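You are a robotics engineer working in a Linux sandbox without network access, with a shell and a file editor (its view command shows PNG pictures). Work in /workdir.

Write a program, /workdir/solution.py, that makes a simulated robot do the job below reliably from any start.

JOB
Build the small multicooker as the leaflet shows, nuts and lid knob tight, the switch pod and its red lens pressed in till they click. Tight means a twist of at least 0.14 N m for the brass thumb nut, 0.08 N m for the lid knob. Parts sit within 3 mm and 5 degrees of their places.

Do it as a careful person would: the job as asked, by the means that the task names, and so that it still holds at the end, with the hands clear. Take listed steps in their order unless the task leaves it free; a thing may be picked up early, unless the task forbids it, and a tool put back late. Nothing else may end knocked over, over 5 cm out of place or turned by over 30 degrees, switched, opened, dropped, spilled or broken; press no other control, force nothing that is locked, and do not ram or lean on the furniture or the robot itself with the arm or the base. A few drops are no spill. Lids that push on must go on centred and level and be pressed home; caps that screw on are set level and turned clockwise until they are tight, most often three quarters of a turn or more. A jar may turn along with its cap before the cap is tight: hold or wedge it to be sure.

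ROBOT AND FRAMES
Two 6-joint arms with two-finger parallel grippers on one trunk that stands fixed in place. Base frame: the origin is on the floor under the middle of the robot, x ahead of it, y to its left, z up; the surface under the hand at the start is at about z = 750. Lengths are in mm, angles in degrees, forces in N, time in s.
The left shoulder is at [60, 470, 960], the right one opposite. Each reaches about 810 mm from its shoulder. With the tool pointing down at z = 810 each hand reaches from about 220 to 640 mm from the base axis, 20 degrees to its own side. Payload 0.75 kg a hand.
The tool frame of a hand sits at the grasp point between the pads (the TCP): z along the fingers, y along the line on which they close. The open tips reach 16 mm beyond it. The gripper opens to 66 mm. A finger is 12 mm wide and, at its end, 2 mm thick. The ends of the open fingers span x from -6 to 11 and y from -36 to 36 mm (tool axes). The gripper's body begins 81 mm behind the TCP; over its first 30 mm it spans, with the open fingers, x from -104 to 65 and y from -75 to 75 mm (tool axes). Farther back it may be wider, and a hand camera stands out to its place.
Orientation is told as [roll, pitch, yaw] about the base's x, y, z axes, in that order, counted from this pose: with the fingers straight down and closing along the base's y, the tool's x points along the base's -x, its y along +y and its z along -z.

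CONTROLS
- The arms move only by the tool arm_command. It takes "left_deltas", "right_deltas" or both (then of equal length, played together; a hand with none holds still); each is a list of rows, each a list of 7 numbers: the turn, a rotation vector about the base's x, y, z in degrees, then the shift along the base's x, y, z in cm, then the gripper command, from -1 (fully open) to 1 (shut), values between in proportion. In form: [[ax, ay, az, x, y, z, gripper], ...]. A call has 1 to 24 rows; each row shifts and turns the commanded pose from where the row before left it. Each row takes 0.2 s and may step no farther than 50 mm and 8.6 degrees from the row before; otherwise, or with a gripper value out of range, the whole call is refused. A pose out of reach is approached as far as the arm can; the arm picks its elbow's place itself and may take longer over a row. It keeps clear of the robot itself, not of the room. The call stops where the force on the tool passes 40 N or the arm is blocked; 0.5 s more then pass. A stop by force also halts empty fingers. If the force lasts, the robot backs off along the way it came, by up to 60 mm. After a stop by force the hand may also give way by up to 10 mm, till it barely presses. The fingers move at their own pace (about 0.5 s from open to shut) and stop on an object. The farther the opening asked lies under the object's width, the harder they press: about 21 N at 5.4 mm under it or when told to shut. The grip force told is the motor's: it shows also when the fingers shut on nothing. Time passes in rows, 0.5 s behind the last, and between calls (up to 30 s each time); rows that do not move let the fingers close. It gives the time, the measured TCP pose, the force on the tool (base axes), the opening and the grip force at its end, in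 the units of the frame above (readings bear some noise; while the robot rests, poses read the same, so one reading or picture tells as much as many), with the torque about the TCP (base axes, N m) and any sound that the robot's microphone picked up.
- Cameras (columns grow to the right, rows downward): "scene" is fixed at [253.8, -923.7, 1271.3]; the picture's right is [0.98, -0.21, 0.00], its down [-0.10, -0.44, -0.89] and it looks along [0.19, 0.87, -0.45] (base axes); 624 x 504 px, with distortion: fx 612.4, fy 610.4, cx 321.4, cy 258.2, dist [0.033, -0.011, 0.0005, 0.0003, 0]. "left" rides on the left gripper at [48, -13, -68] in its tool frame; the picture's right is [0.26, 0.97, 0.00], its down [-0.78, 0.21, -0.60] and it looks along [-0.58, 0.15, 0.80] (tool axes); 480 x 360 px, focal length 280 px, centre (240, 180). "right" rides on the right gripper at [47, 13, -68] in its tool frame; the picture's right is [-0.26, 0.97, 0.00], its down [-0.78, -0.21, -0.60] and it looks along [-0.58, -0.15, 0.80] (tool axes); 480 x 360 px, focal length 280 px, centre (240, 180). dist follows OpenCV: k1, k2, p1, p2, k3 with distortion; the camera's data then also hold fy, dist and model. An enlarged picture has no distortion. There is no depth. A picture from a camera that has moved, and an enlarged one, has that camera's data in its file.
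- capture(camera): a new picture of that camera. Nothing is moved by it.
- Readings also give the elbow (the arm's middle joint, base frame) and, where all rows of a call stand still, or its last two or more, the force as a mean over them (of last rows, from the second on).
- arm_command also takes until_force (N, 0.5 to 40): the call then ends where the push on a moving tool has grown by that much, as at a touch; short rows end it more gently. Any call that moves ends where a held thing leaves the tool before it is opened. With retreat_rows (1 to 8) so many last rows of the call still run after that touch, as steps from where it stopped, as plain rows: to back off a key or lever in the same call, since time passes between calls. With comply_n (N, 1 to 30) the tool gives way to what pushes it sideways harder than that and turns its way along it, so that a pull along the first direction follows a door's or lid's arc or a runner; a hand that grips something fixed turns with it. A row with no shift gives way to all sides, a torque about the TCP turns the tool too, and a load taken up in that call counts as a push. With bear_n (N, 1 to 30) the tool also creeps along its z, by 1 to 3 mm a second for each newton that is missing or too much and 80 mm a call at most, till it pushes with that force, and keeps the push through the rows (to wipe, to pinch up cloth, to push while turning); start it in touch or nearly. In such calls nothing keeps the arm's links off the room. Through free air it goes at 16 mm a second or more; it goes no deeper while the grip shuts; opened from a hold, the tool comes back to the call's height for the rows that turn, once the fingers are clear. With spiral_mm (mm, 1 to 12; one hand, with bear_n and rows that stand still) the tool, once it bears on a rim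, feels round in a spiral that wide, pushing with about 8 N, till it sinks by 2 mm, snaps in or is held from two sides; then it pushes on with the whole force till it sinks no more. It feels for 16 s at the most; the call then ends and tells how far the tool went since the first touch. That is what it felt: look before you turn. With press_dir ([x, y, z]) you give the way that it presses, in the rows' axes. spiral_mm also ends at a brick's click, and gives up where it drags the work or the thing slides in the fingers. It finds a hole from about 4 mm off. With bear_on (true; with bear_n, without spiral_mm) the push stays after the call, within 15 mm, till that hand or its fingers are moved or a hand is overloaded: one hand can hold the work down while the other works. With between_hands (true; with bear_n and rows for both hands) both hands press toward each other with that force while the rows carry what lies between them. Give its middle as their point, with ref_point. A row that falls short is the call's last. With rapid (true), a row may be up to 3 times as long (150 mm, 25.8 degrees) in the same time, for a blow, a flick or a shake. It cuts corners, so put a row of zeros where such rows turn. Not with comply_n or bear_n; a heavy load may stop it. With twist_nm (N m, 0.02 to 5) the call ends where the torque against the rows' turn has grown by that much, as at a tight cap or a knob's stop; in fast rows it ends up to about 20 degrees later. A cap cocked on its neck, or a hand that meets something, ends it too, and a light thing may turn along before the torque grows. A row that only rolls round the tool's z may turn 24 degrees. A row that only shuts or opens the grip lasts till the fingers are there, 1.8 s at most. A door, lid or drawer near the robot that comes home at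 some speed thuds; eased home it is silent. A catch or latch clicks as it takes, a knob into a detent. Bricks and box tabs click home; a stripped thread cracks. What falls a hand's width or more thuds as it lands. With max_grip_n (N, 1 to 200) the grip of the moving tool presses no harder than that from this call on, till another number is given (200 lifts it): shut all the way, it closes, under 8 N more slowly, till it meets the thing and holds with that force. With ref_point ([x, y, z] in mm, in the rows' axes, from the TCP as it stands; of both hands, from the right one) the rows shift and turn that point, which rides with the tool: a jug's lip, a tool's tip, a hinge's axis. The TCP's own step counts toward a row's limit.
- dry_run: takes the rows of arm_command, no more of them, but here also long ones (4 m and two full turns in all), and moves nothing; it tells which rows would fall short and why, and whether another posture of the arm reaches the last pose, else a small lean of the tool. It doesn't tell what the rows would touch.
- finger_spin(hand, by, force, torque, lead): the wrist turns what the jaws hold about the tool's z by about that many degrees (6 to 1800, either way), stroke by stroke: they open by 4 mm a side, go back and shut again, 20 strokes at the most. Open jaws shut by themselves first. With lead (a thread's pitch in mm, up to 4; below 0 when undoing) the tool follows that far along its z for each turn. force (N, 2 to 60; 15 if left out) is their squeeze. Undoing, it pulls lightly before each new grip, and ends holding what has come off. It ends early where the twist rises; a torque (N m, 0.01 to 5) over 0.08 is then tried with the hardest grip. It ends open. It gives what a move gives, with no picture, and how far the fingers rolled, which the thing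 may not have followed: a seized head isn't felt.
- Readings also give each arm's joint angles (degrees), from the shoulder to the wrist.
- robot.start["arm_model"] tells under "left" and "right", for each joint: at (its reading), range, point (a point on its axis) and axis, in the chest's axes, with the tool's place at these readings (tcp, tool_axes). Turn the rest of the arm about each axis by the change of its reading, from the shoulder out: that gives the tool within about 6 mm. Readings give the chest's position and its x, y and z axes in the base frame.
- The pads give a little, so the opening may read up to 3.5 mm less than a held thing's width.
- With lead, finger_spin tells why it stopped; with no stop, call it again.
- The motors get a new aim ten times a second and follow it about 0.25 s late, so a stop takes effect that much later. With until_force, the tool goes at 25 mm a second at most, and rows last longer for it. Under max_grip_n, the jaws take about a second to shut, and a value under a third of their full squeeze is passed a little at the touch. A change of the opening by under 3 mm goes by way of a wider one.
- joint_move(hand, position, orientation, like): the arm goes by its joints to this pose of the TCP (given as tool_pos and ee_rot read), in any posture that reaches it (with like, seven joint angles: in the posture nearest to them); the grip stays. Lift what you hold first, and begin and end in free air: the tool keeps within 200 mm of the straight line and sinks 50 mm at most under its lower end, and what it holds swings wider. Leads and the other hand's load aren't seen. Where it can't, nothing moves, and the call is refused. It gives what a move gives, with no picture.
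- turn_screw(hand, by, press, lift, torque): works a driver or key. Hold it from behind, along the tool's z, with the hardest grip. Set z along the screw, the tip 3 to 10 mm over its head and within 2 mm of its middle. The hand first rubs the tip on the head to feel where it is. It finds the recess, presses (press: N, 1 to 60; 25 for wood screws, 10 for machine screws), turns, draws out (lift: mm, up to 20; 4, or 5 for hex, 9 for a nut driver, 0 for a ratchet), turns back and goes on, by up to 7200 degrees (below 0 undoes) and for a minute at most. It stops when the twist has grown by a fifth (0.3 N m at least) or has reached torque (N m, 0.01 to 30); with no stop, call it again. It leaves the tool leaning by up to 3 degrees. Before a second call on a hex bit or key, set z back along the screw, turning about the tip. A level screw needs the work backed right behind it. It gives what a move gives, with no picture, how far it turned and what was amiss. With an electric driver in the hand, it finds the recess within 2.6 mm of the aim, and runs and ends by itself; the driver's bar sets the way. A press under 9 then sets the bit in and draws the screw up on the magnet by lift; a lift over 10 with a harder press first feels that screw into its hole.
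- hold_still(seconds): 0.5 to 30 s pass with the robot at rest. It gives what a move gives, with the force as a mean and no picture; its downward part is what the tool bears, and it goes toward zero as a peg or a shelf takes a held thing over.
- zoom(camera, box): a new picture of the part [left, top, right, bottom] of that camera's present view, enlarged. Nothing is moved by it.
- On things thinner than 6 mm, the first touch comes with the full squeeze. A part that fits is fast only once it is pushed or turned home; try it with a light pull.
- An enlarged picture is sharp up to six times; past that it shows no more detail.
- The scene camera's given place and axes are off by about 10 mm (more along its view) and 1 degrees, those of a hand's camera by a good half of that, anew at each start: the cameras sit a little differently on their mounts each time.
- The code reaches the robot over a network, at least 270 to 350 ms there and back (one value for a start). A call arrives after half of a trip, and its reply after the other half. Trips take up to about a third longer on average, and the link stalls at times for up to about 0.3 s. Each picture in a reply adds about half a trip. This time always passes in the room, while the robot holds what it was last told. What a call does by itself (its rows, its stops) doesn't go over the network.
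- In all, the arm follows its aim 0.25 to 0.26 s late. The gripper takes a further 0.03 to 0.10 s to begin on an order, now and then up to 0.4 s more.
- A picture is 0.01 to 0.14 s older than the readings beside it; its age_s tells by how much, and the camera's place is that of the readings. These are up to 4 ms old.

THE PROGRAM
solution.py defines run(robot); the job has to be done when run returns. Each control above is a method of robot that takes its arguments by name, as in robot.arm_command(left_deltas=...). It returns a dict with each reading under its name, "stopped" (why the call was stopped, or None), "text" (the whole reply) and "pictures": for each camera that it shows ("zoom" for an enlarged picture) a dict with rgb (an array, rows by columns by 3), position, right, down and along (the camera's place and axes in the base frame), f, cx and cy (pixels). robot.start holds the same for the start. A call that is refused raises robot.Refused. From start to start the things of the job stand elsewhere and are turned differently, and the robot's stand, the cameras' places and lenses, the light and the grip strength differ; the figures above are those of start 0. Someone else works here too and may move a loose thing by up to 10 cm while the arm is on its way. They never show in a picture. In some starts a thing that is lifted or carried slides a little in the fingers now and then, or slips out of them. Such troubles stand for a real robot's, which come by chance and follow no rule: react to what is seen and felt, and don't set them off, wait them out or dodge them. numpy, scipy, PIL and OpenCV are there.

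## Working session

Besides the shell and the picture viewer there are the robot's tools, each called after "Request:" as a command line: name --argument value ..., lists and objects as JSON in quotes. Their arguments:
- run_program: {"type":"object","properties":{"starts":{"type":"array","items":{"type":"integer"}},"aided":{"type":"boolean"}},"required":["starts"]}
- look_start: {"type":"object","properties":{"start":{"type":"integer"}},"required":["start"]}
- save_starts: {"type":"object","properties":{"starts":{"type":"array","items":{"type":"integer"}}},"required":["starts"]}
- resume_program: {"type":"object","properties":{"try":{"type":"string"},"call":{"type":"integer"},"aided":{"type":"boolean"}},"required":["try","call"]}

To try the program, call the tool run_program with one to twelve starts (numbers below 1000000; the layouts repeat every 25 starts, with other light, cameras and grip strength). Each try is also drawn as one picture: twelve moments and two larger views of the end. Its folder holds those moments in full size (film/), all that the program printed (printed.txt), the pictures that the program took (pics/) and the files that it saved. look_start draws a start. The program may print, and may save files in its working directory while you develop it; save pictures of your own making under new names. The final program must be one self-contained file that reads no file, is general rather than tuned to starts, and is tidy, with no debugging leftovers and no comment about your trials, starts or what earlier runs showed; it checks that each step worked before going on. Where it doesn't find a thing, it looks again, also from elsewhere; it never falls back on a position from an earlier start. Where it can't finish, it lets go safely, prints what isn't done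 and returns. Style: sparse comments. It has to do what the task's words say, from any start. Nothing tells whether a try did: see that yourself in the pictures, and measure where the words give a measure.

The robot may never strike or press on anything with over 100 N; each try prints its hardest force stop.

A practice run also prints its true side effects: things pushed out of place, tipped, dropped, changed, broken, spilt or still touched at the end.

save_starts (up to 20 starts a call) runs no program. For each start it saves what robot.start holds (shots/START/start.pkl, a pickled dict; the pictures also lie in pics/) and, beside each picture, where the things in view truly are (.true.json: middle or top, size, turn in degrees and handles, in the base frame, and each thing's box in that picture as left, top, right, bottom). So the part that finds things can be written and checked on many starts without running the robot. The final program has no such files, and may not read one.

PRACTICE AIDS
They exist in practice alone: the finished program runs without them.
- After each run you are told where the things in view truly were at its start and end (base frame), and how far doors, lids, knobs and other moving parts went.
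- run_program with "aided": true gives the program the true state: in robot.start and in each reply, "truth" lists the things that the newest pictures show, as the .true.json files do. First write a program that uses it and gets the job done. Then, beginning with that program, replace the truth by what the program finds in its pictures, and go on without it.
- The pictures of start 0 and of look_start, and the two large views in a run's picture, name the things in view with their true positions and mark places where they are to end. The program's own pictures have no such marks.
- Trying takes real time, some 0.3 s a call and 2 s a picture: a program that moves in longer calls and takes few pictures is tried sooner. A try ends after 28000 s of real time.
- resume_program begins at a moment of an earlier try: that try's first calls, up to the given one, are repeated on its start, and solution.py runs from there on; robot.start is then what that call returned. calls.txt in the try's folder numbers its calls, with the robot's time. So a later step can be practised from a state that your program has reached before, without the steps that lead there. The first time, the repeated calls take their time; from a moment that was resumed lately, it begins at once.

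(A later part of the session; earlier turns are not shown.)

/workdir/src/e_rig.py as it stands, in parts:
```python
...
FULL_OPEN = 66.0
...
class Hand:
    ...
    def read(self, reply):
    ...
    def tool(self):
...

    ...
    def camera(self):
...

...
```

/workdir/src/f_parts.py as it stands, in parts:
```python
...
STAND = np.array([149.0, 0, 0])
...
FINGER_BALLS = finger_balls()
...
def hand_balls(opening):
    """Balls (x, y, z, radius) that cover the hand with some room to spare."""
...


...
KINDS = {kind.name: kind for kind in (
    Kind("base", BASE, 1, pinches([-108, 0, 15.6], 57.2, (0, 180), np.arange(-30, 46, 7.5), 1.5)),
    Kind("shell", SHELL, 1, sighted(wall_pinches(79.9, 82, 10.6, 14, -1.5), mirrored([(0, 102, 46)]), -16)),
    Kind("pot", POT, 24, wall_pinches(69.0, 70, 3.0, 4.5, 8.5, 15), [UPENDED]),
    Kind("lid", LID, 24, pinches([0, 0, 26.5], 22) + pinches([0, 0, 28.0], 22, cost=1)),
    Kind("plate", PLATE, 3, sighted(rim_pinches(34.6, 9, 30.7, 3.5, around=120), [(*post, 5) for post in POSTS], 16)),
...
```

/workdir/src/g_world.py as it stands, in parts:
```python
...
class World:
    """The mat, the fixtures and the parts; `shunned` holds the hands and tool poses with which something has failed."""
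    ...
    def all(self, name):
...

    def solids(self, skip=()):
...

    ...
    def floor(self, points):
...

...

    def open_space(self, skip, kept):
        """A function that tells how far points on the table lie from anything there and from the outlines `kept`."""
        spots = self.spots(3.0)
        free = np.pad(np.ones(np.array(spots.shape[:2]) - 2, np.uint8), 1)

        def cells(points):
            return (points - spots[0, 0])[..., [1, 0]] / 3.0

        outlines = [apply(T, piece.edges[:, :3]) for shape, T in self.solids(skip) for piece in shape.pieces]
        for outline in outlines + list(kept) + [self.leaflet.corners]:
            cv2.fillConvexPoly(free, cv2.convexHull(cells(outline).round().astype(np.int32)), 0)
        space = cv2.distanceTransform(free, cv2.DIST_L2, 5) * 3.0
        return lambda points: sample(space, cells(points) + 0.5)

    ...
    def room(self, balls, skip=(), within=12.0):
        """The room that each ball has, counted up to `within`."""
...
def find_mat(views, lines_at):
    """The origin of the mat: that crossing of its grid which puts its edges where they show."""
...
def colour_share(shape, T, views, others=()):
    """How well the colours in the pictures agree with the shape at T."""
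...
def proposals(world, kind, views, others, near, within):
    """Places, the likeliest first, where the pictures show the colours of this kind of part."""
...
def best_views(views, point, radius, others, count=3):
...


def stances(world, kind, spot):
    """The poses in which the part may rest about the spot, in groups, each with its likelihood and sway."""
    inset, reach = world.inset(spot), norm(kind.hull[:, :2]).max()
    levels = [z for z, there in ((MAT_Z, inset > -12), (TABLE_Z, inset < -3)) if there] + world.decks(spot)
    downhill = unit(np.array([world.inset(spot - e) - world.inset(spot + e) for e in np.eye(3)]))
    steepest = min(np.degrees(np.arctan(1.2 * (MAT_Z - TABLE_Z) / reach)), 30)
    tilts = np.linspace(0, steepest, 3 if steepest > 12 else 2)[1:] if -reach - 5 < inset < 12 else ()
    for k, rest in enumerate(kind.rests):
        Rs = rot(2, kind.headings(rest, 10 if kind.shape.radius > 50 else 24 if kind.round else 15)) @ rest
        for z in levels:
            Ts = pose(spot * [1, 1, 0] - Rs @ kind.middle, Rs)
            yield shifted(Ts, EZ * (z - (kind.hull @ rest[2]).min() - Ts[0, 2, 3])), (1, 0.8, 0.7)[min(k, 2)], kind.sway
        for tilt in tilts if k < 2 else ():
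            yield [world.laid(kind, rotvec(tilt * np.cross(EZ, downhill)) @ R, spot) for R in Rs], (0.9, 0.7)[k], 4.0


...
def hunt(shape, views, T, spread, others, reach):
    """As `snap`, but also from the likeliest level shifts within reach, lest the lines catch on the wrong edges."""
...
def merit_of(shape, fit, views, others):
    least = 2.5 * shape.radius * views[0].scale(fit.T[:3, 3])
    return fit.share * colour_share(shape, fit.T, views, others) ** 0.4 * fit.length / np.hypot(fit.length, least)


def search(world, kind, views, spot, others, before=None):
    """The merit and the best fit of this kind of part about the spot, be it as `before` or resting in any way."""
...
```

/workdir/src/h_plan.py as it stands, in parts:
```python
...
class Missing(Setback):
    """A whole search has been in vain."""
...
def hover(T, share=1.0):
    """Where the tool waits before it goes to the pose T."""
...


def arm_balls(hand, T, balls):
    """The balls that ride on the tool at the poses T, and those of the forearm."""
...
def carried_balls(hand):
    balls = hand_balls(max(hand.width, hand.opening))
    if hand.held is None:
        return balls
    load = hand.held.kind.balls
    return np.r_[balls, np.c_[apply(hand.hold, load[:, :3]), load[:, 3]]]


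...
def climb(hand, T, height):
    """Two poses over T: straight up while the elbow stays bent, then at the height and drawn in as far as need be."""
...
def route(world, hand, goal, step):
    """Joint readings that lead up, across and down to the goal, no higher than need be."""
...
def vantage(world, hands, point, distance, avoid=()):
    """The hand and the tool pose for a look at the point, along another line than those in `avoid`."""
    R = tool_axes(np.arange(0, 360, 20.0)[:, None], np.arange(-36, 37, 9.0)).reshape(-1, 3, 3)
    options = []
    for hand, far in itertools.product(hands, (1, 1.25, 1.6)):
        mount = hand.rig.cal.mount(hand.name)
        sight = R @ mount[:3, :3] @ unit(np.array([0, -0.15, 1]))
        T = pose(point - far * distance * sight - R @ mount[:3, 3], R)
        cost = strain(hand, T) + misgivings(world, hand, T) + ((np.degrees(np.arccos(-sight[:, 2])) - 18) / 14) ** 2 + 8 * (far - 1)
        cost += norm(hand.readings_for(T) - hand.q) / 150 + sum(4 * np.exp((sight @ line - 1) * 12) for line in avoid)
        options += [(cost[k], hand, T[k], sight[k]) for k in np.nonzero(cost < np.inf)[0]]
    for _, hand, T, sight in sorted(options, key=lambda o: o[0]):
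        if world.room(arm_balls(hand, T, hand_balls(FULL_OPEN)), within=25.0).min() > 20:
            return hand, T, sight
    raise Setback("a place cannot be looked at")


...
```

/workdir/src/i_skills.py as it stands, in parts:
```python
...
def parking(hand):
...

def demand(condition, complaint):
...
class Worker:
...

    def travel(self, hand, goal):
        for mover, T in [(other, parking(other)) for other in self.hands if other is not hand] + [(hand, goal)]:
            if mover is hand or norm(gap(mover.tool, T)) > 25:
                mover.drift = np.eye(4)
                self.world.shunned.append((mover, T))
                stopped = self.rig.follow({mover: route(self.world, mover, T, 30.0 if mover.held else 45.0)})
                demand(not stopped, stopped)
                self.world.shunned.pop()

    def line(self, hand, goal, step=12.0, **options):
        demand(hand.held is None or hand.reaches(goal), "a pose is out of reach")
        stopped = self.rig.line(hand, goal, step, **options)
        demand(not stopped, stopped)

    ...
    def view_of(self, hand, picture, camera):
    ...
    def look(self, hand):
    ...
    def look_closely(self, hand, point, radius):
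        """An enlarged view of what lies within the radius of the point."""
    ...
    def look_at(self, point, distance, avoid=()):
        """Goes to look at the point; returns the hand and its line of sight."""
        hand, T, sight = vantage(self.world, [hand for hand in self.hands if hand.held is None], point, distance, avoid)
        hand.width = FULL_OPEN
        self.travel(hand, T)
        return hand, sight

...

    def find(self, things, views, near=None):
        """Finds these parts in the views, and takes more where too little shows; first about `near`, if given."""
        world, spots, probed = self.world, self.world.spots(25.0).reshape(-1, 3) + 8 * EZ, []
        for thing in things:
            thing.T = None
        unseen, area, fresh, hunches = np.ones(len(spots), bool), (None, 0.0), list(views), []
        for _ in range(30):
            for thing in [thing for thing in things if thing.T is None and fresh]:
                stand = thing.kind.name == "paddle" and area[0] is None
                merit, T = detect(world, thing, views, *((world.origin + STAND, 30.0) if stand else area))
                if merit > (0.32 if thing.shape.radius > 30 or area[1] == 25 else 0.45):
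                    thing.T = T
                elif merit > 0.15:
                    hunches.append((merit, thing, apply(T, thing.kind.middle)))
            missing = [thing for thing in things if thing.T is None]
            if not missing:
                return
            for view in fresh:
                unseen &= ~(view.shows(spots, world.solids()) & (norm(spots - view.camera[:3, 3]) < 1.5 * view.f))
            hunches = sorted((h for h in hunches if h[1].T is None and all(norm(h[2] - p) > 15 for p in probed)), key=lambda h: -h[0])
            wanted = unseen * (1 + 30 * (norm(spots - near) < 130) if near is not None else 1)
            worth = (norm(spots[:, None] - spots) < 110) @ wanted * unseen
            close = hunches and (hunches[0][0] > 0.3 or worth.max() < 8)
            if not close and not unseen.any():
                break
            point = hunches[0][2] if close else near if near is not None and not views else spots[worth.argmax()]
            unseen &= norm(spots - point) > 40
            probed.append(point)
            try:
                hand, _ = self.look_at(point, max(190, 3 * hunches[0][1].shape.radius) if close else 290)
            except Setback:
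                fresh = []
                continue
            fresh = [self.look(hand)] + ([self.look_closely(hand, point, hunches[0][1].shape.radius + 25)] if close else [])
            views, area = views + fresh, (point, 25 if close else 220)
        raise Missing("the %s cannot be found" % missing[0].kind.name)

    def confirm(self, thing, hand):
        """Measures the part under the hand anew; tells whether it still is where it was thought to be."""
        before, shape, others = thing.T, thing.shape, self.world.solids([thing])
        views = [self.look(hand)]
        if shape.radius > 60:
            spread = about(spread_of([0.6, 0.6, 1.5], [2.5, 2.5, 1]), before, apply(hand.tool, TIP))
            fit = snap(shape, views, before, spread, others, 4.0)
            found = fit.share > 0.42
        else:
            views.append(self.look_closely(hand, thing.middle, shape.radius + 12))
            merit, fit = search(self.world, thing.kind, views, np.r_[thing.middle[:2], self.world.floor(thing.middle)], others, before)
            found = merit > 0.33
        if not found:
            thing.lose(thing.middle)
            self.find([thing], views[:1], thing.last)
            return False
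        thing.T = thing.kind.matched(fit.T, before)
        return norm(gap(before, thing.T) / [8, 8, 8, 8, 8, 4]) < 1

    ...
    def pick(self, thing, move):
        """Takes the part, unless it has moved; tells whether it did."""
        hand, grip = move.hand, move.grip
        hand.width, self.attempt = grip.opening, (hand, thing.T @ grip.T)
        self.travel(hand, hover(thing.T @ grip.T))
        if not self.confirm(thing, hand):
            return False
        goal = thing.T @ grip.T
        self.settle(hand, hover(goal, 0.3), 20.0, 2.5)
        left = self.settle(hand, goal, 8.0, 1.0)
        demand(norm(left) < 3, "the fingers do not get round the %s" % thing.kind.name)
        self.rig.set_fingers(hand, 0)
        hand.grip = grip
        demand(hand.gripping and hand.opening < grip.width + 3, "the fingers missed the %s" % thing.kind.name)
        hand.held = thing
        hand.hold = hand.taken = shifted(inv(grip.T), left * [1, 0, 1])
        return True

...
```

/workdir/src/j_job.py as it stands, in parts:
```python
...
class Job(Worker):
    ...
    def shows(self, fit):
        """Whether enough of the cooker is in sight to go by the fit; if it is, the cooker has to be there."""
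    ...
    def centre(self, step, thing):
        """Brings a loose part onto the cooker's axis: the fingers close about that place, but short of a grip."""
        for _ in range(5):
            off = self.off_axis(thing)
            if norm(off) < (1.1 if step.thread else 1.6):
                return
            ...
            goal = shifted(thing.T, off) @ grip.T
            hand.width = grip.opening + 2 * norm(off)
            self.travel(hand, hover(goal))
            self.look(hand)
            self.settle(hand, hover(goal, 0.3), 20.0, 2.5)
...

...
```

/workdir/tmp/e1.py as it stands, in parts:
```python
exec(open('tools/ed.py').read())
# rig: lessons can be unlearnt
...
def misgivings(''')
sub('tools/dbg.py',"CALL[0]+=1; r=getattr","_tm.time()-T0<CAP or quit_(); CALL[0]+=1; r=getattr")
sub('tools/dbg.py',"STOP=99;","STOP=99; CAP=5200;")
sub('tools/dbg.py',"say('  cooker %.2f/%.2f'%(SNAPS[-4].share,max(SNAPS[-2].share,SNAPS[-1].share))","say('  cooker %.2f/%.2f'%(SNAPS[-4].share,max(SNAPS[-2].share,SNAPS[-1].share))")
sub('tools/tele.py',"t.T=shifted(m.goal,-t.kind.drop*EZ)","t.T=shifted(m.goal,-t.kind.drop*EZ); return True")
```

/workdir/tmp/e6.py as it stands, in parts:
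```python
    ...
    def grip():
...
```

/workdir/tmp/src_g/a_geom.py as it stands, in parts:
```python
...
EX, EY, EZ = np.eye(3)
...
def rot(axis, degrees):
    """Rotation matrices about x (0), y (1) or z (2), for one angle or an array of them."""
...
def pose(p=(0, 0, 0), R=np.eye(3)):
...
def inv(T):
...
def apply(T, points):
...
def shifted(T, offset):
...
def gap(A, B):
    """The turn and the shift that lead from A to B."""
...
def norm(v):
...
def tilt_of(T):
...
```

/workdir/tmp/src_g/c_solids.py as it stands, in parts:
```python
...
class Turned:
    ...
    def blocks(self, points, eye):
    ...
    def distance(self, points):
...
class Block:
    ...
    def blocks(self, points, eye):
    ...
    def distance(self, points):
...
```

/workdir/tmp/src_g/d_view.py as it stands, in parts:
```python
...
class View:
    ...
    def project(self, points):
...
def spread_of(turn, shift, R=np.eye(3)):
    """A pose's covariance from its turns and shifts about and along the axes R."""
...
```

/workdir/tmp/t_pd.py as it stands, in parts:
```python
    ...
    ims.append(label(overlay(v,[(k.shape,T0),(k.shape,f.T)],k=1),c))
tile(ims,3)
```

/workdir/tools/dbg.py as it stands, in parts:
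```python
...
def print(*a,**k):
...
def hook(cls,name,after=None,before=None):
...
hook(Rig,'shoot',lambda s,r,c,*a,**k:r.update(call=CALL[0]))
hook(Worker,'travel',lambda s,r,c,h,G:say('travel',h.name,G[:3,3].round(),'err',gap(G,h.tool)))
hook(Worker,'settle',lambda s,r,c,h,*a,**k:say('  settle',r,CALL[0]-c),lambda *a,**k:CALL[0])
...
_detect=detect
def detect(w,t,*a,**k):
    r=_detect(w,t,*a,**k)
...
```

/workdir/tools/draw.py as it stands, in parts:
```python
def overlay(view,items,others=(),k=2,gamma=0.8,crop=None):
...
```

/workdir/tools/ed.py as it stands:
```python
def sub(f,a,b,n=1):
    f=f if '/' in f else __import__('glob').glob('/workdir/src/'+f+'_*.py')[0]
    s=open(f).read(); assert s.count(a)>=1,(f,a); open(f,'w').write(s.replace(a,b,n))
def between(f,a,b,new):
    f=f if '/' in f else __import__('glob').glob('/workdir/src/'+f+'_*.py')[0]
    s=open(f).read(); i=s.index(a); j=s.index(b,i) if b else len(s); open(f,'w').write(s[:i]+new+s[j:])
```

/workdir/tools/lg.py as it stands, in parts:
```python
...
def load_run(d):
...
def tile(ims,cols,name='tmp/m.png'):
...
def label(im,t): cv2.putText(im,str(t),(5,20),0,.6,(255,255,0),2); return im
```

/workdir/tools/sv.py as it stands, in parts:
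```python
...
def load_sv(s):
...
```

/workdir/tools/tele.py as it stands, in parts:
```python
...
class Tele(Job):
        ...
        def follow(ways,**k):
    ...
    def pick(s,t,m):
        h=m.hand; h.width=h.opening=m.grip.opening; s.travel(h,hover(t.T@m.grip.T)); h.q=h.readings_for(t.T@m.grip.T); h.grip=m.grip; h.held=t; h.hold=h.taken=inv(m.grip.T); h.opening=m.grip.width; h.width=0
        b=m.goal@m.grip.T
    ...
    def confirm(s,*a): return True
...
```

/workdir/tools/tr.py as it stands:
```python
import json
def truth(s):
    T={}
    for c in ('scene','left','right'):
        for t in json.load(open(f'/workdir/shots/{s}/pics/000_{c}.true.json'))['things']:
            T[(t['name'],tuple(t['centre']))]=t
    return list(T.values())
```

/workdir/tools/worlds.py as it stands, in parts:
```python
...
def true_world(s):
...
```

View /workdir/tmp/m.png

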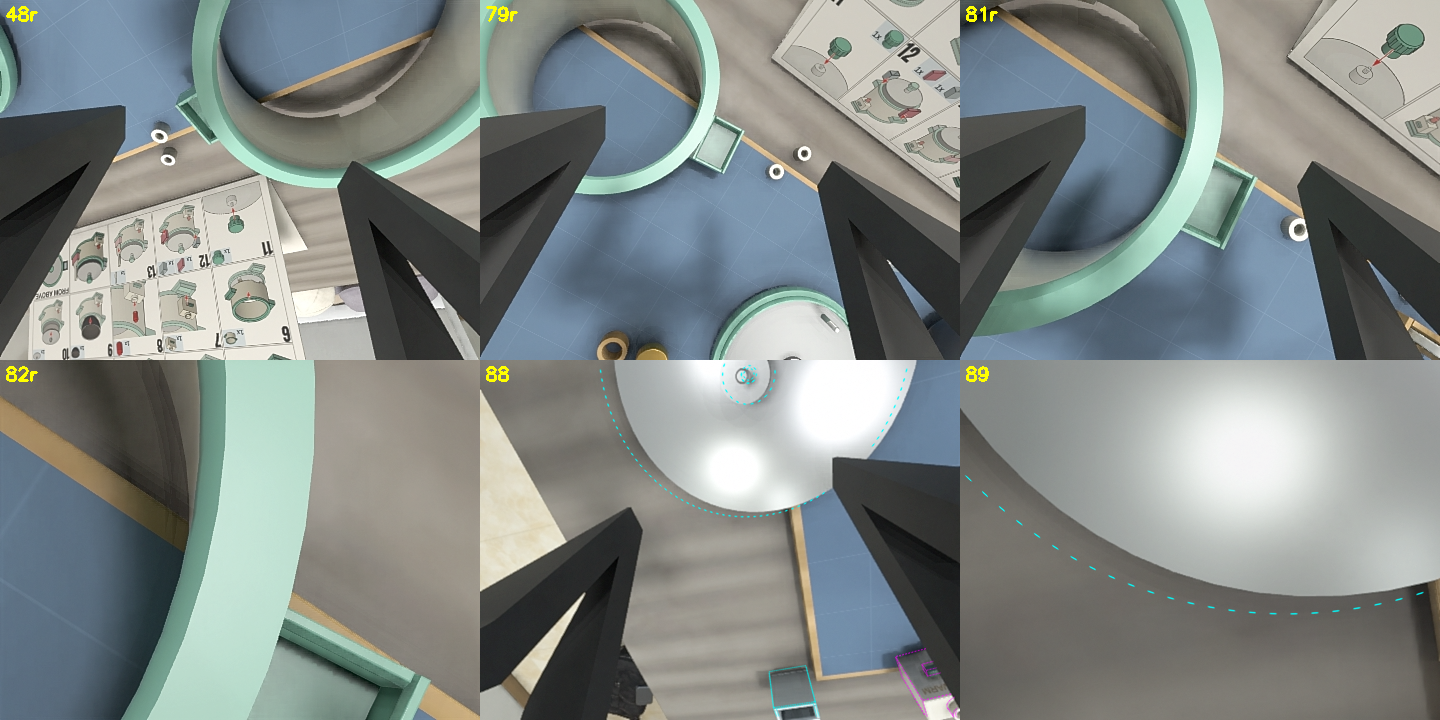

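```bash
cd /workdir && cat > tmp/t_pr.py <<'EOF'
exec(open('/workdir/tools/dev.py').read())
np.set_printoptions(precision=0)
ims=[]
for run,name,spot in (('046_start32','spacer',(247,290,750)),('046_start57','spacer',(247,290,750)),('046_start57','spring',(622,-59,762)),('046_start7','spring',(622,-59,762))):
    L,S=load_run(run); ks=sorted(L); views=[view_of(L[c]) for c in ks[:14]]; e=L[ks[14]]
    W=World(S['origin'])
    for t,T in zip(W.things,e['things']): t.T=T
    th=W.all(name)[-1]; th.T=None; others=W.solids([th]); spot=np.array(spot,float)
    P=proposals(W,th.kind,views,others,None,0); d=norm((P-spot)[:,:2]); print(run,name,len(P),'rank',d.argmin(),d.min().round(),P[:6,:2].tolist())
    m,f=search(W,th.kind,views,spot,others); print('  search %.2f'%m,f and (f.share,f.T[:3,3],colour_share(th.shape,f.T,views,others)))
    for v in best_views(views,spot+8*EZ,10,others):
        u=v.project(spot+8*EZ).astype(int); im=np.pad(v.rgb,((40,40),(40,40),(0,0)))[u[1]:u[1]+80,u[0]:u[0]+80]; ims.append(cv2.resize(im,None,fx=3,fy=3,interpolation=cv2.INTER_CUBIC))
    ims+= [ims[0]*0]*(-len(ims)%3)
tile(ims,6)
EOF
python tmp/t_pr.py; grep -h -A1 "  search" runs/04[0-6]_start*/trace.txt | grep -v "^--" | paste - - | grep confirm | awk '{print $8,$3}' | sort | awk '{a[$1]=a[$1]" "$2} END{for(k in a) print k,a[k]}' | cut -c1-200
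```

```text
046_start32 spacer 78 rank 21 5.0 [[385.70794772248286, 56.94943746053646], [229.70794772248286, -627.0505625394635], [669.7079477224829, 140.94943746053644], [449.70794772248286, -527.0505625394635], [241.70794772248286, 508.94943746053644], [645.7079477224829, -167.05056253946356]]
  search 0.45 (np.float64(0.7980654547109508), array([246., 290., 750.]), np.float64(0.24943741511474443))
046_start57 spacer 75 rank 24 2.0 [[385.62456526498636, 56.99939530224991], [229.62456526498636, -623.0006046977501], [449.62456526498636, -523.0006046977501], [637.6245652649864, -55.00060469775009], [657.6245652649864, -167.00060469775008], [357.62456526498636, -451.0006046977501]]
  search 0.46 (np.float64(0.7956224874399339), array([246., 290., 750.]), np.float64(0.25877537681984986))
046_start57 spring 29 rank 1 12.0 [[381.62456526498636, 56.99939530224991], [613.6245652649864, -67.00060469775009], [285.62456526498636, -511.0006046977501], [449.62456526498636, -539.0006046977501], [437.62456526498636, -491.0006046977501], [441.62456526498636, -567.0006046977501]]
  search 0.20 (np.float64(0.43521429650044346), array([617., -53., 774.]), np.float64(0.24124068528285916))
046_start7 spring 45 rank 1 0.0 [[382.03965138453674, 52.683563078501464], [622.0396513845367, -59.316436921498536], [230.03965138453674, -615.3164369214985], [618.0396513845367, -79.31643692149854], [666.0396513845367, 148.68356307850146], [522.0396513845367, 164.68356307850146]]
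  search 0.24 (np.float64(0.4206397407101711), array([617., -54., 774.]), np.float64(0.38853146919078935))
spacer  0.35 0.44 0.45 0.47 0.48 0.52 0.53 0.53 0.54 0.54 0.55 0.56 0.56 0.56 0.57 0.57 0.57 0.57 0.57 0.57 0.58 0.58 0.58 0.58 0.59 0.59 0.59 0.59 0.59 0.60 0.60 0.60 0.61 0.61 0.61 0.62 0.63 0.63 0.
nut  0.33 0.36 0.37 0.39 0.39 0.39 0.43 0.43 0.46 0.47 0.48 0.48 0.49 0.49 0.50 0.51 0.52 0.52 0.52 0.53 0.53 0.54 0.54 0.54 0.54 0.54 0.54 0.54 0.54 0.56 0.56 0.56 0.57 0.57 0.57 0.57 0.58 0.58 0.58 
pod  0.37 0.43 0.44 0.45 0.45 0.45 0.46 0.47 0.47 0.48 0.49 0.49 0.50 0.50 0.50 0.51 0.51 0.53 0.55 0.55 0.56 0.56 0.56 0.56 0.56 0.58 0.58 0.59 0.61 0.61 0.62
thermostat  0.44 0.44 0.45 0.47 0.50 0.50 0.53 0.53 0.55 0.57 0.57 0.57 0.58 0.58 0.60 0.61 0.63 0.63 0.65 0.65 0.67 0.67 0.68 0.69 0.72 0.73 0.73 0.74 0.76 0.76 0.76 0.77 0.78 0.78 0.78 0.78 0.79 0.8
lens  0.65 0.66 0.68 0.68 0.69 0.69 0.69 0.70 0.70 0.71 0.74 0.74
knob  0.44 0.47 0.47 0.51 0.52 0.52 0.53 0.54 0.55 0.56 0.57 0.59 0.62
holder  0.63 0.67 0.67 0.68 0.74 0.78
cup  0.34 0.43 0.47 0.48 0.48 0.49 0.52 0.58 0.58 0.62 0.62 0.66 0.68 0.68 0.69 0.74 0.77 0.83
spring  0.45 0.47 0.48 0.52 0.57 0.58 0.58 0.60 0.61 0.62 0.64 0.66 0.67 0.68 0.68 0.68 0.68 0.70 0.70 0.71 0.71 0.71 0.72 0.72 0.72 0.73 0.73 0.73 0.74 0.74 0.74 0.74 0.74 0.75 0.76 0.76 0.76 0.76 0.
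```

View /workdir/tmp/m.png

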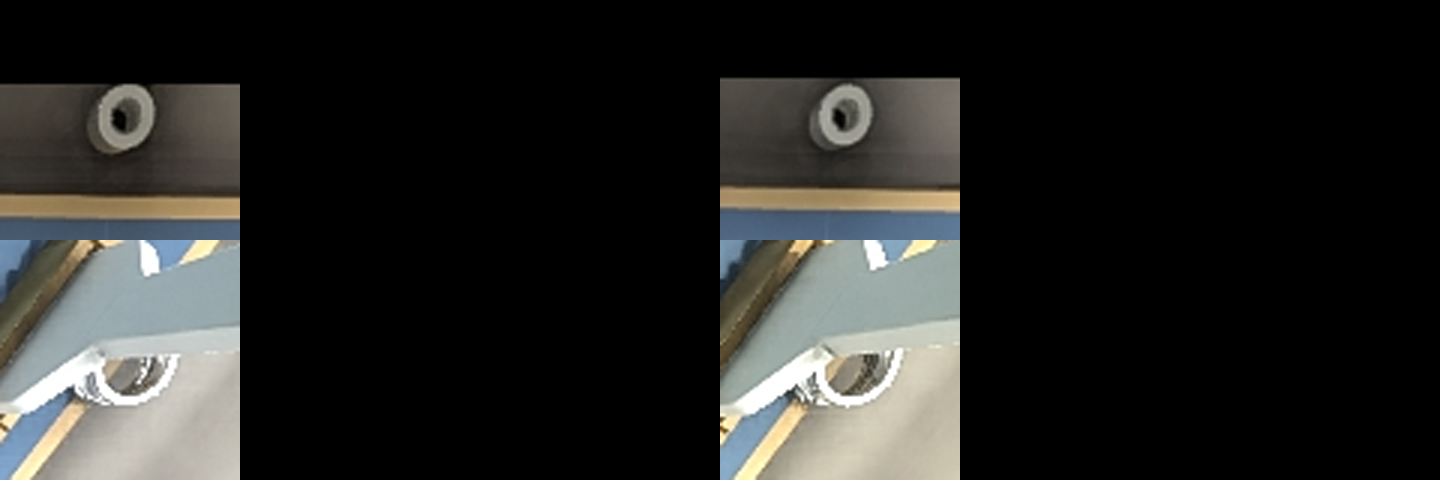

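```bash
cd /workdir && cat > tmp/e2.py <<'EOF'
exec(open('tools/ed.py').read())
between('i','    def find(self','    def confirm(self','''    def find(self, things, views, near=None):
        """Finds these parts in the views, and takes more where too little shows; first about `near`, if given.

        A faint likeness counts only after two close looks from different sides.
        """
        world, spots = self.world, self.world.spots(25.0).reshape(-1, 3) + 8 * EZ
        for thing in things:
            thing.T = None
        unseen, area, fresh, hunches, probes, sights = np.ones(len(spots), bool), (None, 0.0), list(views), [], [], []

        def sights_of(point):
            return [sight for probed, sight in probes if norm(point - probed) < 15]

        for _ in range(36):
            for thing in [thing for thing in things if thing.T is None and fresh]:
                stand = thing.kind.name == "paddle" and area[0] is None
                merit, T = detect(world, thing, views, *((world.origin + STAND, 30.0) if stand else area))
                if merit > (0.33 if stand or sights or (thing.shape.radius > 30 and thing.kind.name != "paddle") else 0.45):
                    thing.T = T
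                elif merit > 0.15:
                    hunches.append((merit, thing.shape.radius, apply(T, thing.kind.middle)))
            missing = [thing for thing in things if thing.T is None]
            if not missing:
                return
            for view in fresh:
                well = np.all(np.abs(view.project(spots) - view.middle) < view.middle - 25, 1)
                unseen &= ~(well & view.shows(spots, world.solids()) & (norm(spots - view.camera[:3, 3]) < 1.5 * view.f))
            known = [t.middle for t in world.things if t.T is not None]
            hunches = sorted((h for h in hunches if len(sights_of(h[2])) <= (h[0] > 0.3) and all(norm(h[2] - p) > 12 for p in known)),
                             key=lambda h: -h[0])
            bare = world.bare(spots)
            if not hunches and not np.any(unseen & bare):
                unseen[:] = True
            unseen &= bare
            wanted = unseen * (1 + 30 * (norm(spots - near) < 130) if near is not None else 1)
            worth = (norm(spots[:, None] - spots) < 110) @ wanted * unseen
            close = hunches and (hunches[0][0] > 0.3 or worth.max() < (8 if hunches[0][0] < 0.2 else 16))
            _, radius, point = hunches[0] if close else (0, 0, near if near is not None and not views else spots[worth.argmax()])
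            unseen &= norm(spots - point) > 40
            hunches, sights = [h for h in hunches if not close or norm(h[2] - point) > 15], sights_of(point) if close else []
            try:
                hand, sight = self.look_at(point, max(190, 3 * radius) if close else 290, sights)
            except Setback:
                fresh = []
                continue
            probes += [(point, sight)] * bool(close)
            fresh = [self.look(hand)] + ([self.look_closely(hand, point, radius + 25)] if close else [])
            views, area = views + fresh, (point, 25 if close else 220)
        raise Missing("the %s cannot be found" % missing[0].kind.name)

''')
sub('g','''    def open_space(self''','''    def bare(self, points):
        """Whether nothing stands on or over these points."""
        return ~np.any([shape.blocks(apply(inv(T), points), 5000 * T[2, :3]) for shape, T in self.solids()], 0)

    def open_space(self''')
between('g','def detect(',None,'''def detect(world, thing, views, near=None, within=0.0):
    """Looks for a part in the pictures, away from the other parts; returns its merit and pose."""
    others, best = world.solids([thing]), (0.0, None)
    spots = list(proposals(world, thing.kind, views, others, near, within)[:30 if near is None and thing.shape.radius < 30 else 7])
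    for spot in spots if near is None else [np.r_[near[:2], world.floor(near)]] + spots:
        merit, fit = search(world, thing.kind, views, spot, others)
        if merit > best[0]:
            points = apply(fit.T, thing.shape.points[::7])
            depth = -np.min([s.distance(apply(inv(T), points), 0) for s, T in others], 0)
            clear = (depth.max() < 4 and np.mean(depth > 0.5) < 0.12) or thing.kind.name == "paddle"
            if clear and not (world.leaflet and world.leaflet.distance(points).mean() < -8):
                best = merit, fit.T
        if best[0] > (0.4 if thing.shape.radius > 30 else 0.45):
            break
    return best
''')
sub('g','''    for k, rest in enumerate(kind.rests):
        Rs = rot(2, kind.headings''','''    for k, rest in enumerate(kind.rests):
        if kind.name == "paddle" and k == 0:
            if norm((spot - world.origin - STAND)[:2]) < 40:
                for lean in (-10, -5, 0, 5, 10):
                    yield pose(world.origin + STAND + 0.3 * abs(lean) * EZ, rot(2, [82, 90, 98]) @ rot(1, lean)), 1, 2.5
            continue
        Rs = rot(2, kind.headings''')
between('i','    def travel(self','    def line(self','''    def travel(self, hand, goal, width=None):
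        """Parks the other hand and takes this one to the goal; its opening changes to `width` where there is room for that."""
        if width is not None and abs(width - hand.opening) > 3:
            balls = np.vstack([hand_balls(w) for w in np.linspace(hand.opening, width, 4)])
            ups = np.array([climb(hand, hand.tool, hand.tool[2, 3] + rise)[0] for rise in (0, 30, 60, 90)])
            first = np.argmax(np.r_[self.world.room(arm_balls(hand, ups[:-1], balls)).min(1) > 4, True])
            if first:
                self.line(hand, ups[first], 30.0)
        hand.width = hand.width if width is None else width
        for mover, T in [(other, parking(other)) for other in self.hands if other is not hand] + [(hand, goal)]:
            if mover is hand or norm(gap(mover.tool, T)) > 25:
                mover.drift = np.eye(4)
                self.world.shunned.append((mover, T))
                stopped = self.rig.follow({mover: route(self.world, mover, T, 30.0 if mover.held else 45.0)})
                demand(not stopped, stopped)
                self.world.shunned.pop()

''')
sub('i','''        hand.width = FULL_OPEN
        self.travel(hand, T)''','''        self.travel(hand, T, FULL_OPEN)''')
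sub('i','''        hand.width, self.attempt = grip.opening, (hand, thing.T @ grip.T)
        self.travel(hand, hover(thing.T @ grip.T))''','''        self.attempt = hand, thing.T @ grip.T
        self.travel(hand, hover(thing.T @ grip.T), grip.opening)''')
sub('i','''        hand.width, self.attempt = grip.opening, (hand, thing.T @ grip.T)
        self.travel(hand, hover(thing.T @ grip.T, 0.6))''','''        self.attempt = hand, thing.T @ grip.T
        self.travel(hand, hover(thing.T @ grip.T, 0.6), grip.opening)''')
sub('j','''            hand.width = grip.opening + 2 * norm(off)
            self.travel(hand, hover(goal))''','''            self.travel(hand, hover(goal), min(grip.opening + 2 * norm(off), FULL_OPEN))''')
sub('h','''    balls = hand_balls(max(hand.width, hand.opening))
    if hand.held is None:
        return balls
''','''    balls = hand_balls(hand.opening if hand.held else hand.width)
    if hand.held is None:
        return balls
''')
sub('h','''        if world.room(arm_balls(hand, T, hand_balls(FULL_OPEN)), within=25.0).min() > 20:''','''        if world.room(arm_balls(hand, T, np.r_[hand_balls(FULL_OPEN), FINGER_BALLS]), within=25.0).min() > 20:''')
sub('tools/dbg.py',"hook(Worker,'travel',lambda s,r,c,h,G:","hook(Worker,'travel',lambda s,r,c,h,G,*a:")
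sub('tools/tele.py',"h.width=h.opening=m.grip.opening; s.travel(h,hover(t.T@m.grip.T));","s.travel(h,hover(t.T@m.grip.T),m.grip.opening);")
EOF
python tmp/e2.py; grep -n "def blocks" -A14 src/c_solids.py | tail -16; cat tools/sv.py | head -40; ls shots tmp/sv*.pkl | tr '\n' ' '
```

```text
--
170:    def blocks(self, points, eye):
171-        """Which of the points this shape hides from the eye."""
172-        hidden, sight = np.zeros(len(points), bool), unit(points - eye)
173-        for piece in self.pieces:
174-            along = sight @ (piece.centre - eye)
175-            near = np.nonzero(~hidden & (np.sum((piece.centre - eye) ** 2) - along ** 2 < piece.radius ** 2))[0]
176-            if len(near):
177-                hidden[near] = piece.blocks(points[near], eye)
178-        return hidden
179-
180-    def lines(self, eye, up, most, framed):
181-        """The edges and limbs that show from the eye, of those that are `framed`.
182-
183-        Each has a point, its run, a point just off the surface and, for a crease, the way in which
184-        it gets brighter: faces that look upward are the lighter ones.
TN={'ceramic spacer':'spacer','coil spring':'spring','heating plate':'plate','round thermostat':'thermostat','cooker shell':'shell','small black pot':'pot','steel lid':'lid','drip cup':'cup','paddle holder':'holder','rice paddle':'paddle','brass thumb nut':'nut','switch pod':'pod','pilot lens':'lens','lid knob':'knob','cooker base':'base'}
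def load_sv(s):
    L,X,P=pickle.load(open(f'/workdir/tmp/sv{s}.pkl','rb')); cal=Calibration(CH); cal.x=X; cal.P=P
    white={h:np.median(np.log(np.vstack([e['pic']['rgb'][mat_pixels(e['pic']['rgb'].astype(np.float32))] for e in L if e['h']==h])+4.),0) for h in CH}
    V=[]
    for e in L:
        C=e['T'] if e['T'] is not None else cal.camera(e['h'],e['q'])[0]
        v=View(e['pic'],C,white[e['h']]); V.append(v)
        for p in finger_corners(66,3): v.cover(apply(C@inv(cal.mount(e['h'])),p))
    return V,cal
tmp/sv0.pkl tmp/sv1.pkl tmp/sv10.pkl tmp/sv11.pkl tmp/sv2.pkl tmp/sv3.pkl tmp/sv4.pkl tmp/sv5.pkl tmp/sv6.pkl tmp/sv7.pkl tmp/sv8.pkl tmp/sv9.pkl  shots: 0 1 10 11 2 3 4 5 6 7 8 9 
```

```bash
cd /workdir && python - <<'EOF'
exec(open('tools/ed.py').read())
between('g','''            if norm((spot - world.origin - STAND)[:2]) < 40:''','''            continue
        Rs''','''            slots = [pose(world.origin + STAND, rot(2, 90))] + [shifted(t.T, 3 * EZ) for t in world.all("holder") if t.built]
            for slot, lean in itertools.product(slots, (-10, -5, 0, 5, 10)):
                if norm((spot - slot[:3, 3])[:2]) < 40:
                    yield slot @ pose(0.3 * abs(lean) * EZ, rot(2, [-8, 0, 8]) @ rot(1, lean)), 1, 2.5
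''')
EOF
sed -i "s/^tile(ims,3)//" tmp/t_pd.py; python tmp/t_pd.py | tail -6
cat > tmp/t_sv.py <<'EOF'
exec(open('/workdir/tools/dev.py').read()); exec(open('/workdir/tools/worlds.py').read())
import time
np.set_printoptions(precision=0)
for run in sys.argv[1:]:
    t0=time.time(); k=int(run.split('start')[-1])%25
    if 'start' in run: L,S=load_run(run); ks=sorted(L); V=[view_of(L[c]) for c in ks[:14]]; o=S['origin']
    else: V,cal=load_sv(k); o=find_mat(V,cal.x[30:])
    W=World(o); TW=true_world(k); out=[]
    for th in W.things:
        stand=th.kind.name=='paddle'
        m,T=detect(W,th,V,*((o+STAND,30.) if stand else (None,0)))
        ok=m>(.33 if th.shape.radius>30 else .45)
        d=min([norm((apply(T,th.kind.middle)-o-t.middle+TW.origin)[:2]) for t in TW.all(th.kind.name) if t.T is not None]+[999]) if T is not None else 999
        if ok: th.T=T
        if not ok or d>12 or stand: out.append('%s %.2f %s d%.0f'%(th.kind.name,m,'ok' if ok else 'WEAK',d))
    print(run,out,'%.0fs'%(time.time()-t0),flush=True)
EOF
(OMP_NUM_THREADS=1 python tmp/t_sv.py 046_start32 046_start57 046_start7 0 1 2 3 4 > tmp/a.txt 2>&1 &  OMP_NUM_THREADS=1 python tmp/t_sv.py 5 6 7 8 9 10 11 > tmp/b.txt 2>&1; wait); cat tmp/a.txt tmp/b.txt
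```

```text
66 hunt 0.62 len 365 [-0.8 -3.2  8.1  4.2 -0.8  2.6] colour 0.64 merit 0.43 | search 0.17 (np.float64(0.53), array([-8.6,  0.2, 11.3,  8.5, -4.8,  0.6]))
69 hunt 0.31 len 327 [ 3.  -3.4  2.4  8.   0.1 -1.3] colour 0.55 merit 0.20 | search 0.56 (np.float64(0.78), array([ 9.6, -2.4, 12.8, -3.7, -3. ,  3.1]))
71 hunt 0.27 len 228 [ 0.5 -0.5  6.3 -3.4  1.7 -1. ] colour 0.47 merit 0.16 | search 0.36 (np.float64(0.54), array([ 12.1,   1.7,  14.4, -10. ,   4.1,   5.5]))
71 hunt 0.27 len 228 [ 0.5 -0.5  6.3 -3.4  1.7 -1. ] colour 0.47 merit 0.16 | search 0.36 (np.float64(0.54), array([ 12.1,   1.7,  14.4, -10. ,   4.1,   5.5]))
75 hunt 0.31 len 242 [ 3.2 -0.8  0.8  1.1 -4.7  1.8] colour 0.62 merit 0.22 | search 0.47 (np.float64(0.59), array([  5.4,  -3.4,  10.1,  -2.2, -11.4,   2.7]))
80 hunt 0.26 len 288 [ 2.2 -0.1  2.1 -3.7 -5.1 -0.4] colour 0.57 merit 0.18 | search 0.29 (np.float64(0.41), array([  9.8,   2.2,  22.5, -10.9,  -4.7,   2. ]))
046_start32 ['paddle 0.41 ok d3'] 30s
046_start57 ['paddle 0.54 ok d1', 'spring 0.34 WEAK d476'] 36s
046_start7 ['paddle 0.38 ok d4', 'spring 0.34 WEAK d240'] 38s
0 ['paddle 0.47 ok d3'] 23s
1 ['paddle 0.45 ok d3', 'spring 0.32 WEAK d409', 'spacer 0.49 ok d82'] 28s
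2 ['paddle 0.50 ok d1', 'thermostat 0.39 WEAK d314', 'nut 0.28 WEAK d11', 'nut 0.28 WEAK d11'] 46s
3 ['paddle 0.45 ok d2'] 24s
4 ['paddle 0.56 ok d0', 'nut 0.31 WEAK d177', 'spacer 0.52 ok d258'] 34s
5 ['paddle 0.44 ok d3'] 30s
6 ['paddle 0.56 ok d1', 'nut 0.29 WEAK d88', 'spacer 0.65 ok d212'] 31s
7 ['paddle 0.36 ok d6', 'spring 0.46 ok d317'] 34s
8 ['paddle 0.26 WEAK d5'] 23s
9 ['paddle 0.13 WEAK d26'] 33s
10 ['paddle 0.46 ok d1', 'cup 0.35 WEAK d2', 'lens 0.40 WEAK d0'] 50s
11 ['paddle 0.53 ok d1', 'knob 0.44 WEAK d48', 'lens 0.00 WEAK d999', 'spring 0.34 WEAK d591', 'spacer 0.19 WEAK d181', 'spacer 0.19 WEAK d181'] 36s
```

```bash
cd /workdir && cat > tmp/t_sv2.py <<'EOF'
exec(open('/workdir/tools/dev.py').read()); exec(open('/workdir/tools/worlds.py').read())
np.set_printoptions(precision=0)
ims=[]
def crop(V,p,items,others,tag):
    out=[]
    for v in best_views(V,p,12,others)[:2]:
        u=(v.project(p)*2).astype(int); im=np.pad(overlay(v,items,k=2),((120,120),(120,120),(0,0)))[u[1]:u[1]+240,u[0]:u[0]+240]; out.append(label(np.ascontiguousarray(im),tag))
    return (out+[np.zeros((240,240,3),np.uint8)]*2)[:2]
for k in map(int,sys.argv[1:]):
    V,cal=load_sv(k); o=find_mat(V,cal.x[30:]); W=World(o); TW=true_world(k)
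    for th in W.things:
        stand=th.kind.name=='paddle'
        m,T=detect(W,th,V,*((o+STAND,30.) if stand else (None,0)))
        ok=m>(.33 if th.shape.radius>30 else .45)
        d=min([norm((apply(T,th.kind.middle)-o-t.middle+TW.origin)[:2]) for t in TW.all(th.kind.name) if t.T is not None]+[999]) if T is not None else 999
        if (ok and d>12) or (stand and not ok):
            print(k,th.kind.name,'%.2f'%m,apply(T,th.kind.middle),tilt_of(T),[t.middle for t in TW.all(th.kind.name) if t.T is not None],o,TW.origin); ims+=crop(V,apply(T,th.kind.middle),[(th.shape,T)],W.solids(),'%d %s'%(k,th.kind.name))
        if ok: th.T=T
tile(ims,6,'tmp/m%s.png'%sys.argv[1])
EOF
(OMP_NUM_THREADS=1 python tmp/t_sv2.py 1 4 6 > tmp/a.txt 2>&1 &  OMP_NUM_THREADS=1 python tmp/t_sv2.py 7 8 9 > tmp/b.txt 2>&1; wait); cat tmp/a.txt tmp/b.txt; python -c "
import cv2,numpy as np; cv2.imwrite('/workdir/tmp/m.png',np.vstack([cv2.imread('/workdir/tmp/m%d.png'%k) for k in (1,7)]))"
```

```text
1 spacer 0.49 [302. 170. 758.] 89.99309169794617 [array([ 294., -115.,  757.]), array([299.,  87., 757.]), array([419., 103., 769.])] [497. -21. 762.] [495. -21. 762.]
4 spacer 0.52 [ 575. -150.  769.] 0.210625800096568 [array([346., -34., 769.]), array([256.,  99., 769.]), array([255.,  98., 769.])] [ 393. -172.  762.] [ 395. -171.  762.]
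6 spacer 0.65 [622. 199. 758.] 90.09306354151444 [array([207.,  71., 757.]), array([453.,  66., 769.]), array([505., -73., 769.])] [398. -71. 762.] [395. -71. 762.]
7 spring 0.46 [506. 237. 775.] 89.96370417831177 [array([627., -58., 770.])] [442. -71. 762.] [445. -71. 762.]
8 paddle 0.26 [ 647. -109.  826.] 9.066300230746446 [array([ 643., -121.,  829.])] [ 503. -112.  762.] [ 495. -121.  762.]
9 paddle 0.13 [710.  53. 766.] 88.80450802435517 [array([693.,  29., 829.])] [547.  31. 762.] [545.  29. 762.]
```

View /workdir/tmp/m.png

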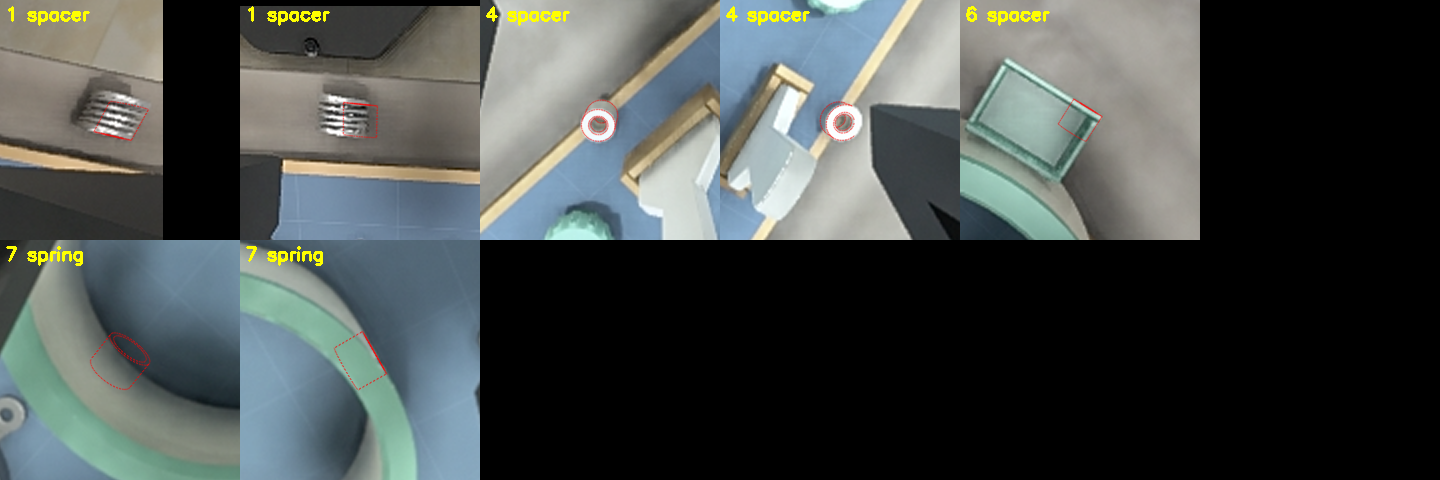

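```bash
cd /workdir && python - <<'EOF'
exec(open('tools/ed.py').read())
sub('g','''    return fit.share * colour_share(shape, fit.T, views, others) ** 0.4 * fit.length / np.hypot(fit.length, least)
''','''    shown = 1 if shape.radius > 30 else max(view.shows(apply(fit.T, shape.points[::9]), others).mean() for view in views)
    return fit.share * colour_share(shape, fit.T, views, others) ** 0.4 * fit.length / np.hypot(fit.length, least) * min(1, 0.3 + 1.4 * shown)
''')
sub('i','''                if merit > (0.33 if stand or sights or (thing.shape.radius > 30 and thing.kind.name != "paddle") else 0.45):
                    thing.T = T
''','''                big = stand or (thing.shape.radius > 30 and thing.kind.name != "paddle")
                if merit > (0.33 if big or sights else 0.45) and (big or area[1] == 25 or abs(T[2, 2]) > 0.9):
                    thing.T = T
''')
sub('i','''        A faint likeness counts only after two close looks from different sides.''','''        A small part that lies on its side counts only after a close look, a faint likeness after two from different sides.''')
EOF
cat > tmp/t_pd2.py <<'EOF'
exec(open('/workdir/tools/dev.py').read()); exec(open('/workdir/tools/worlds.py').read())
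np.set_printoptions(precision=1); ims=[]
for k in (8,9):
    V,cal=load_sv(k); o=find_mat(V,cal.x[30:]); W=World(o); K=KINDS['paddle']; others=W.solids()
    m,f=search(W,K,V,o+STAND,others); T0=pose(o+STAND,rot(2,90)); print(k,m,f.share,gap(T0,f.T))
    vs=best_views(V,o+STAND+K.middle/2,K.shape.radius,others)
    g=hunt(K.shape,vs,T0,spread_of([1.5,1.5,4],[4,4,1]),others,12); print('  hunt',g.share,merit_of(K.shape,g,vs,others),gap(T0,g.T),len(vs))
    ims+=([label(overlay(v,[(K.shape,f.T),(K.shape,g.T)],k=1),k) for v in vs]+[np.zeros((360,480,3),np.uint8)]*3)[:3]
tile(ims,3)
EOF
python tmp/t_pd2.py
```

```text
8 0.26155336485983277 0.4752670522413511 [ -2.1  13.6 174.   -3.8  -8.   -2.2]
  hunt 0.5542963072035457 0.26758292644808956 [-1.   0.6 -0.4 -4.8 -2.  -1.4] 3
9 0.12859778217112194 0.3563421313396818 [-72.5  63.6  68.6  17.4 -45.6   2.8]
  hunt 0.6266585346221002 0.3281277317185941 [-0.1  0.5  0.5 -5.5 -0.1 -0.4] 3
```

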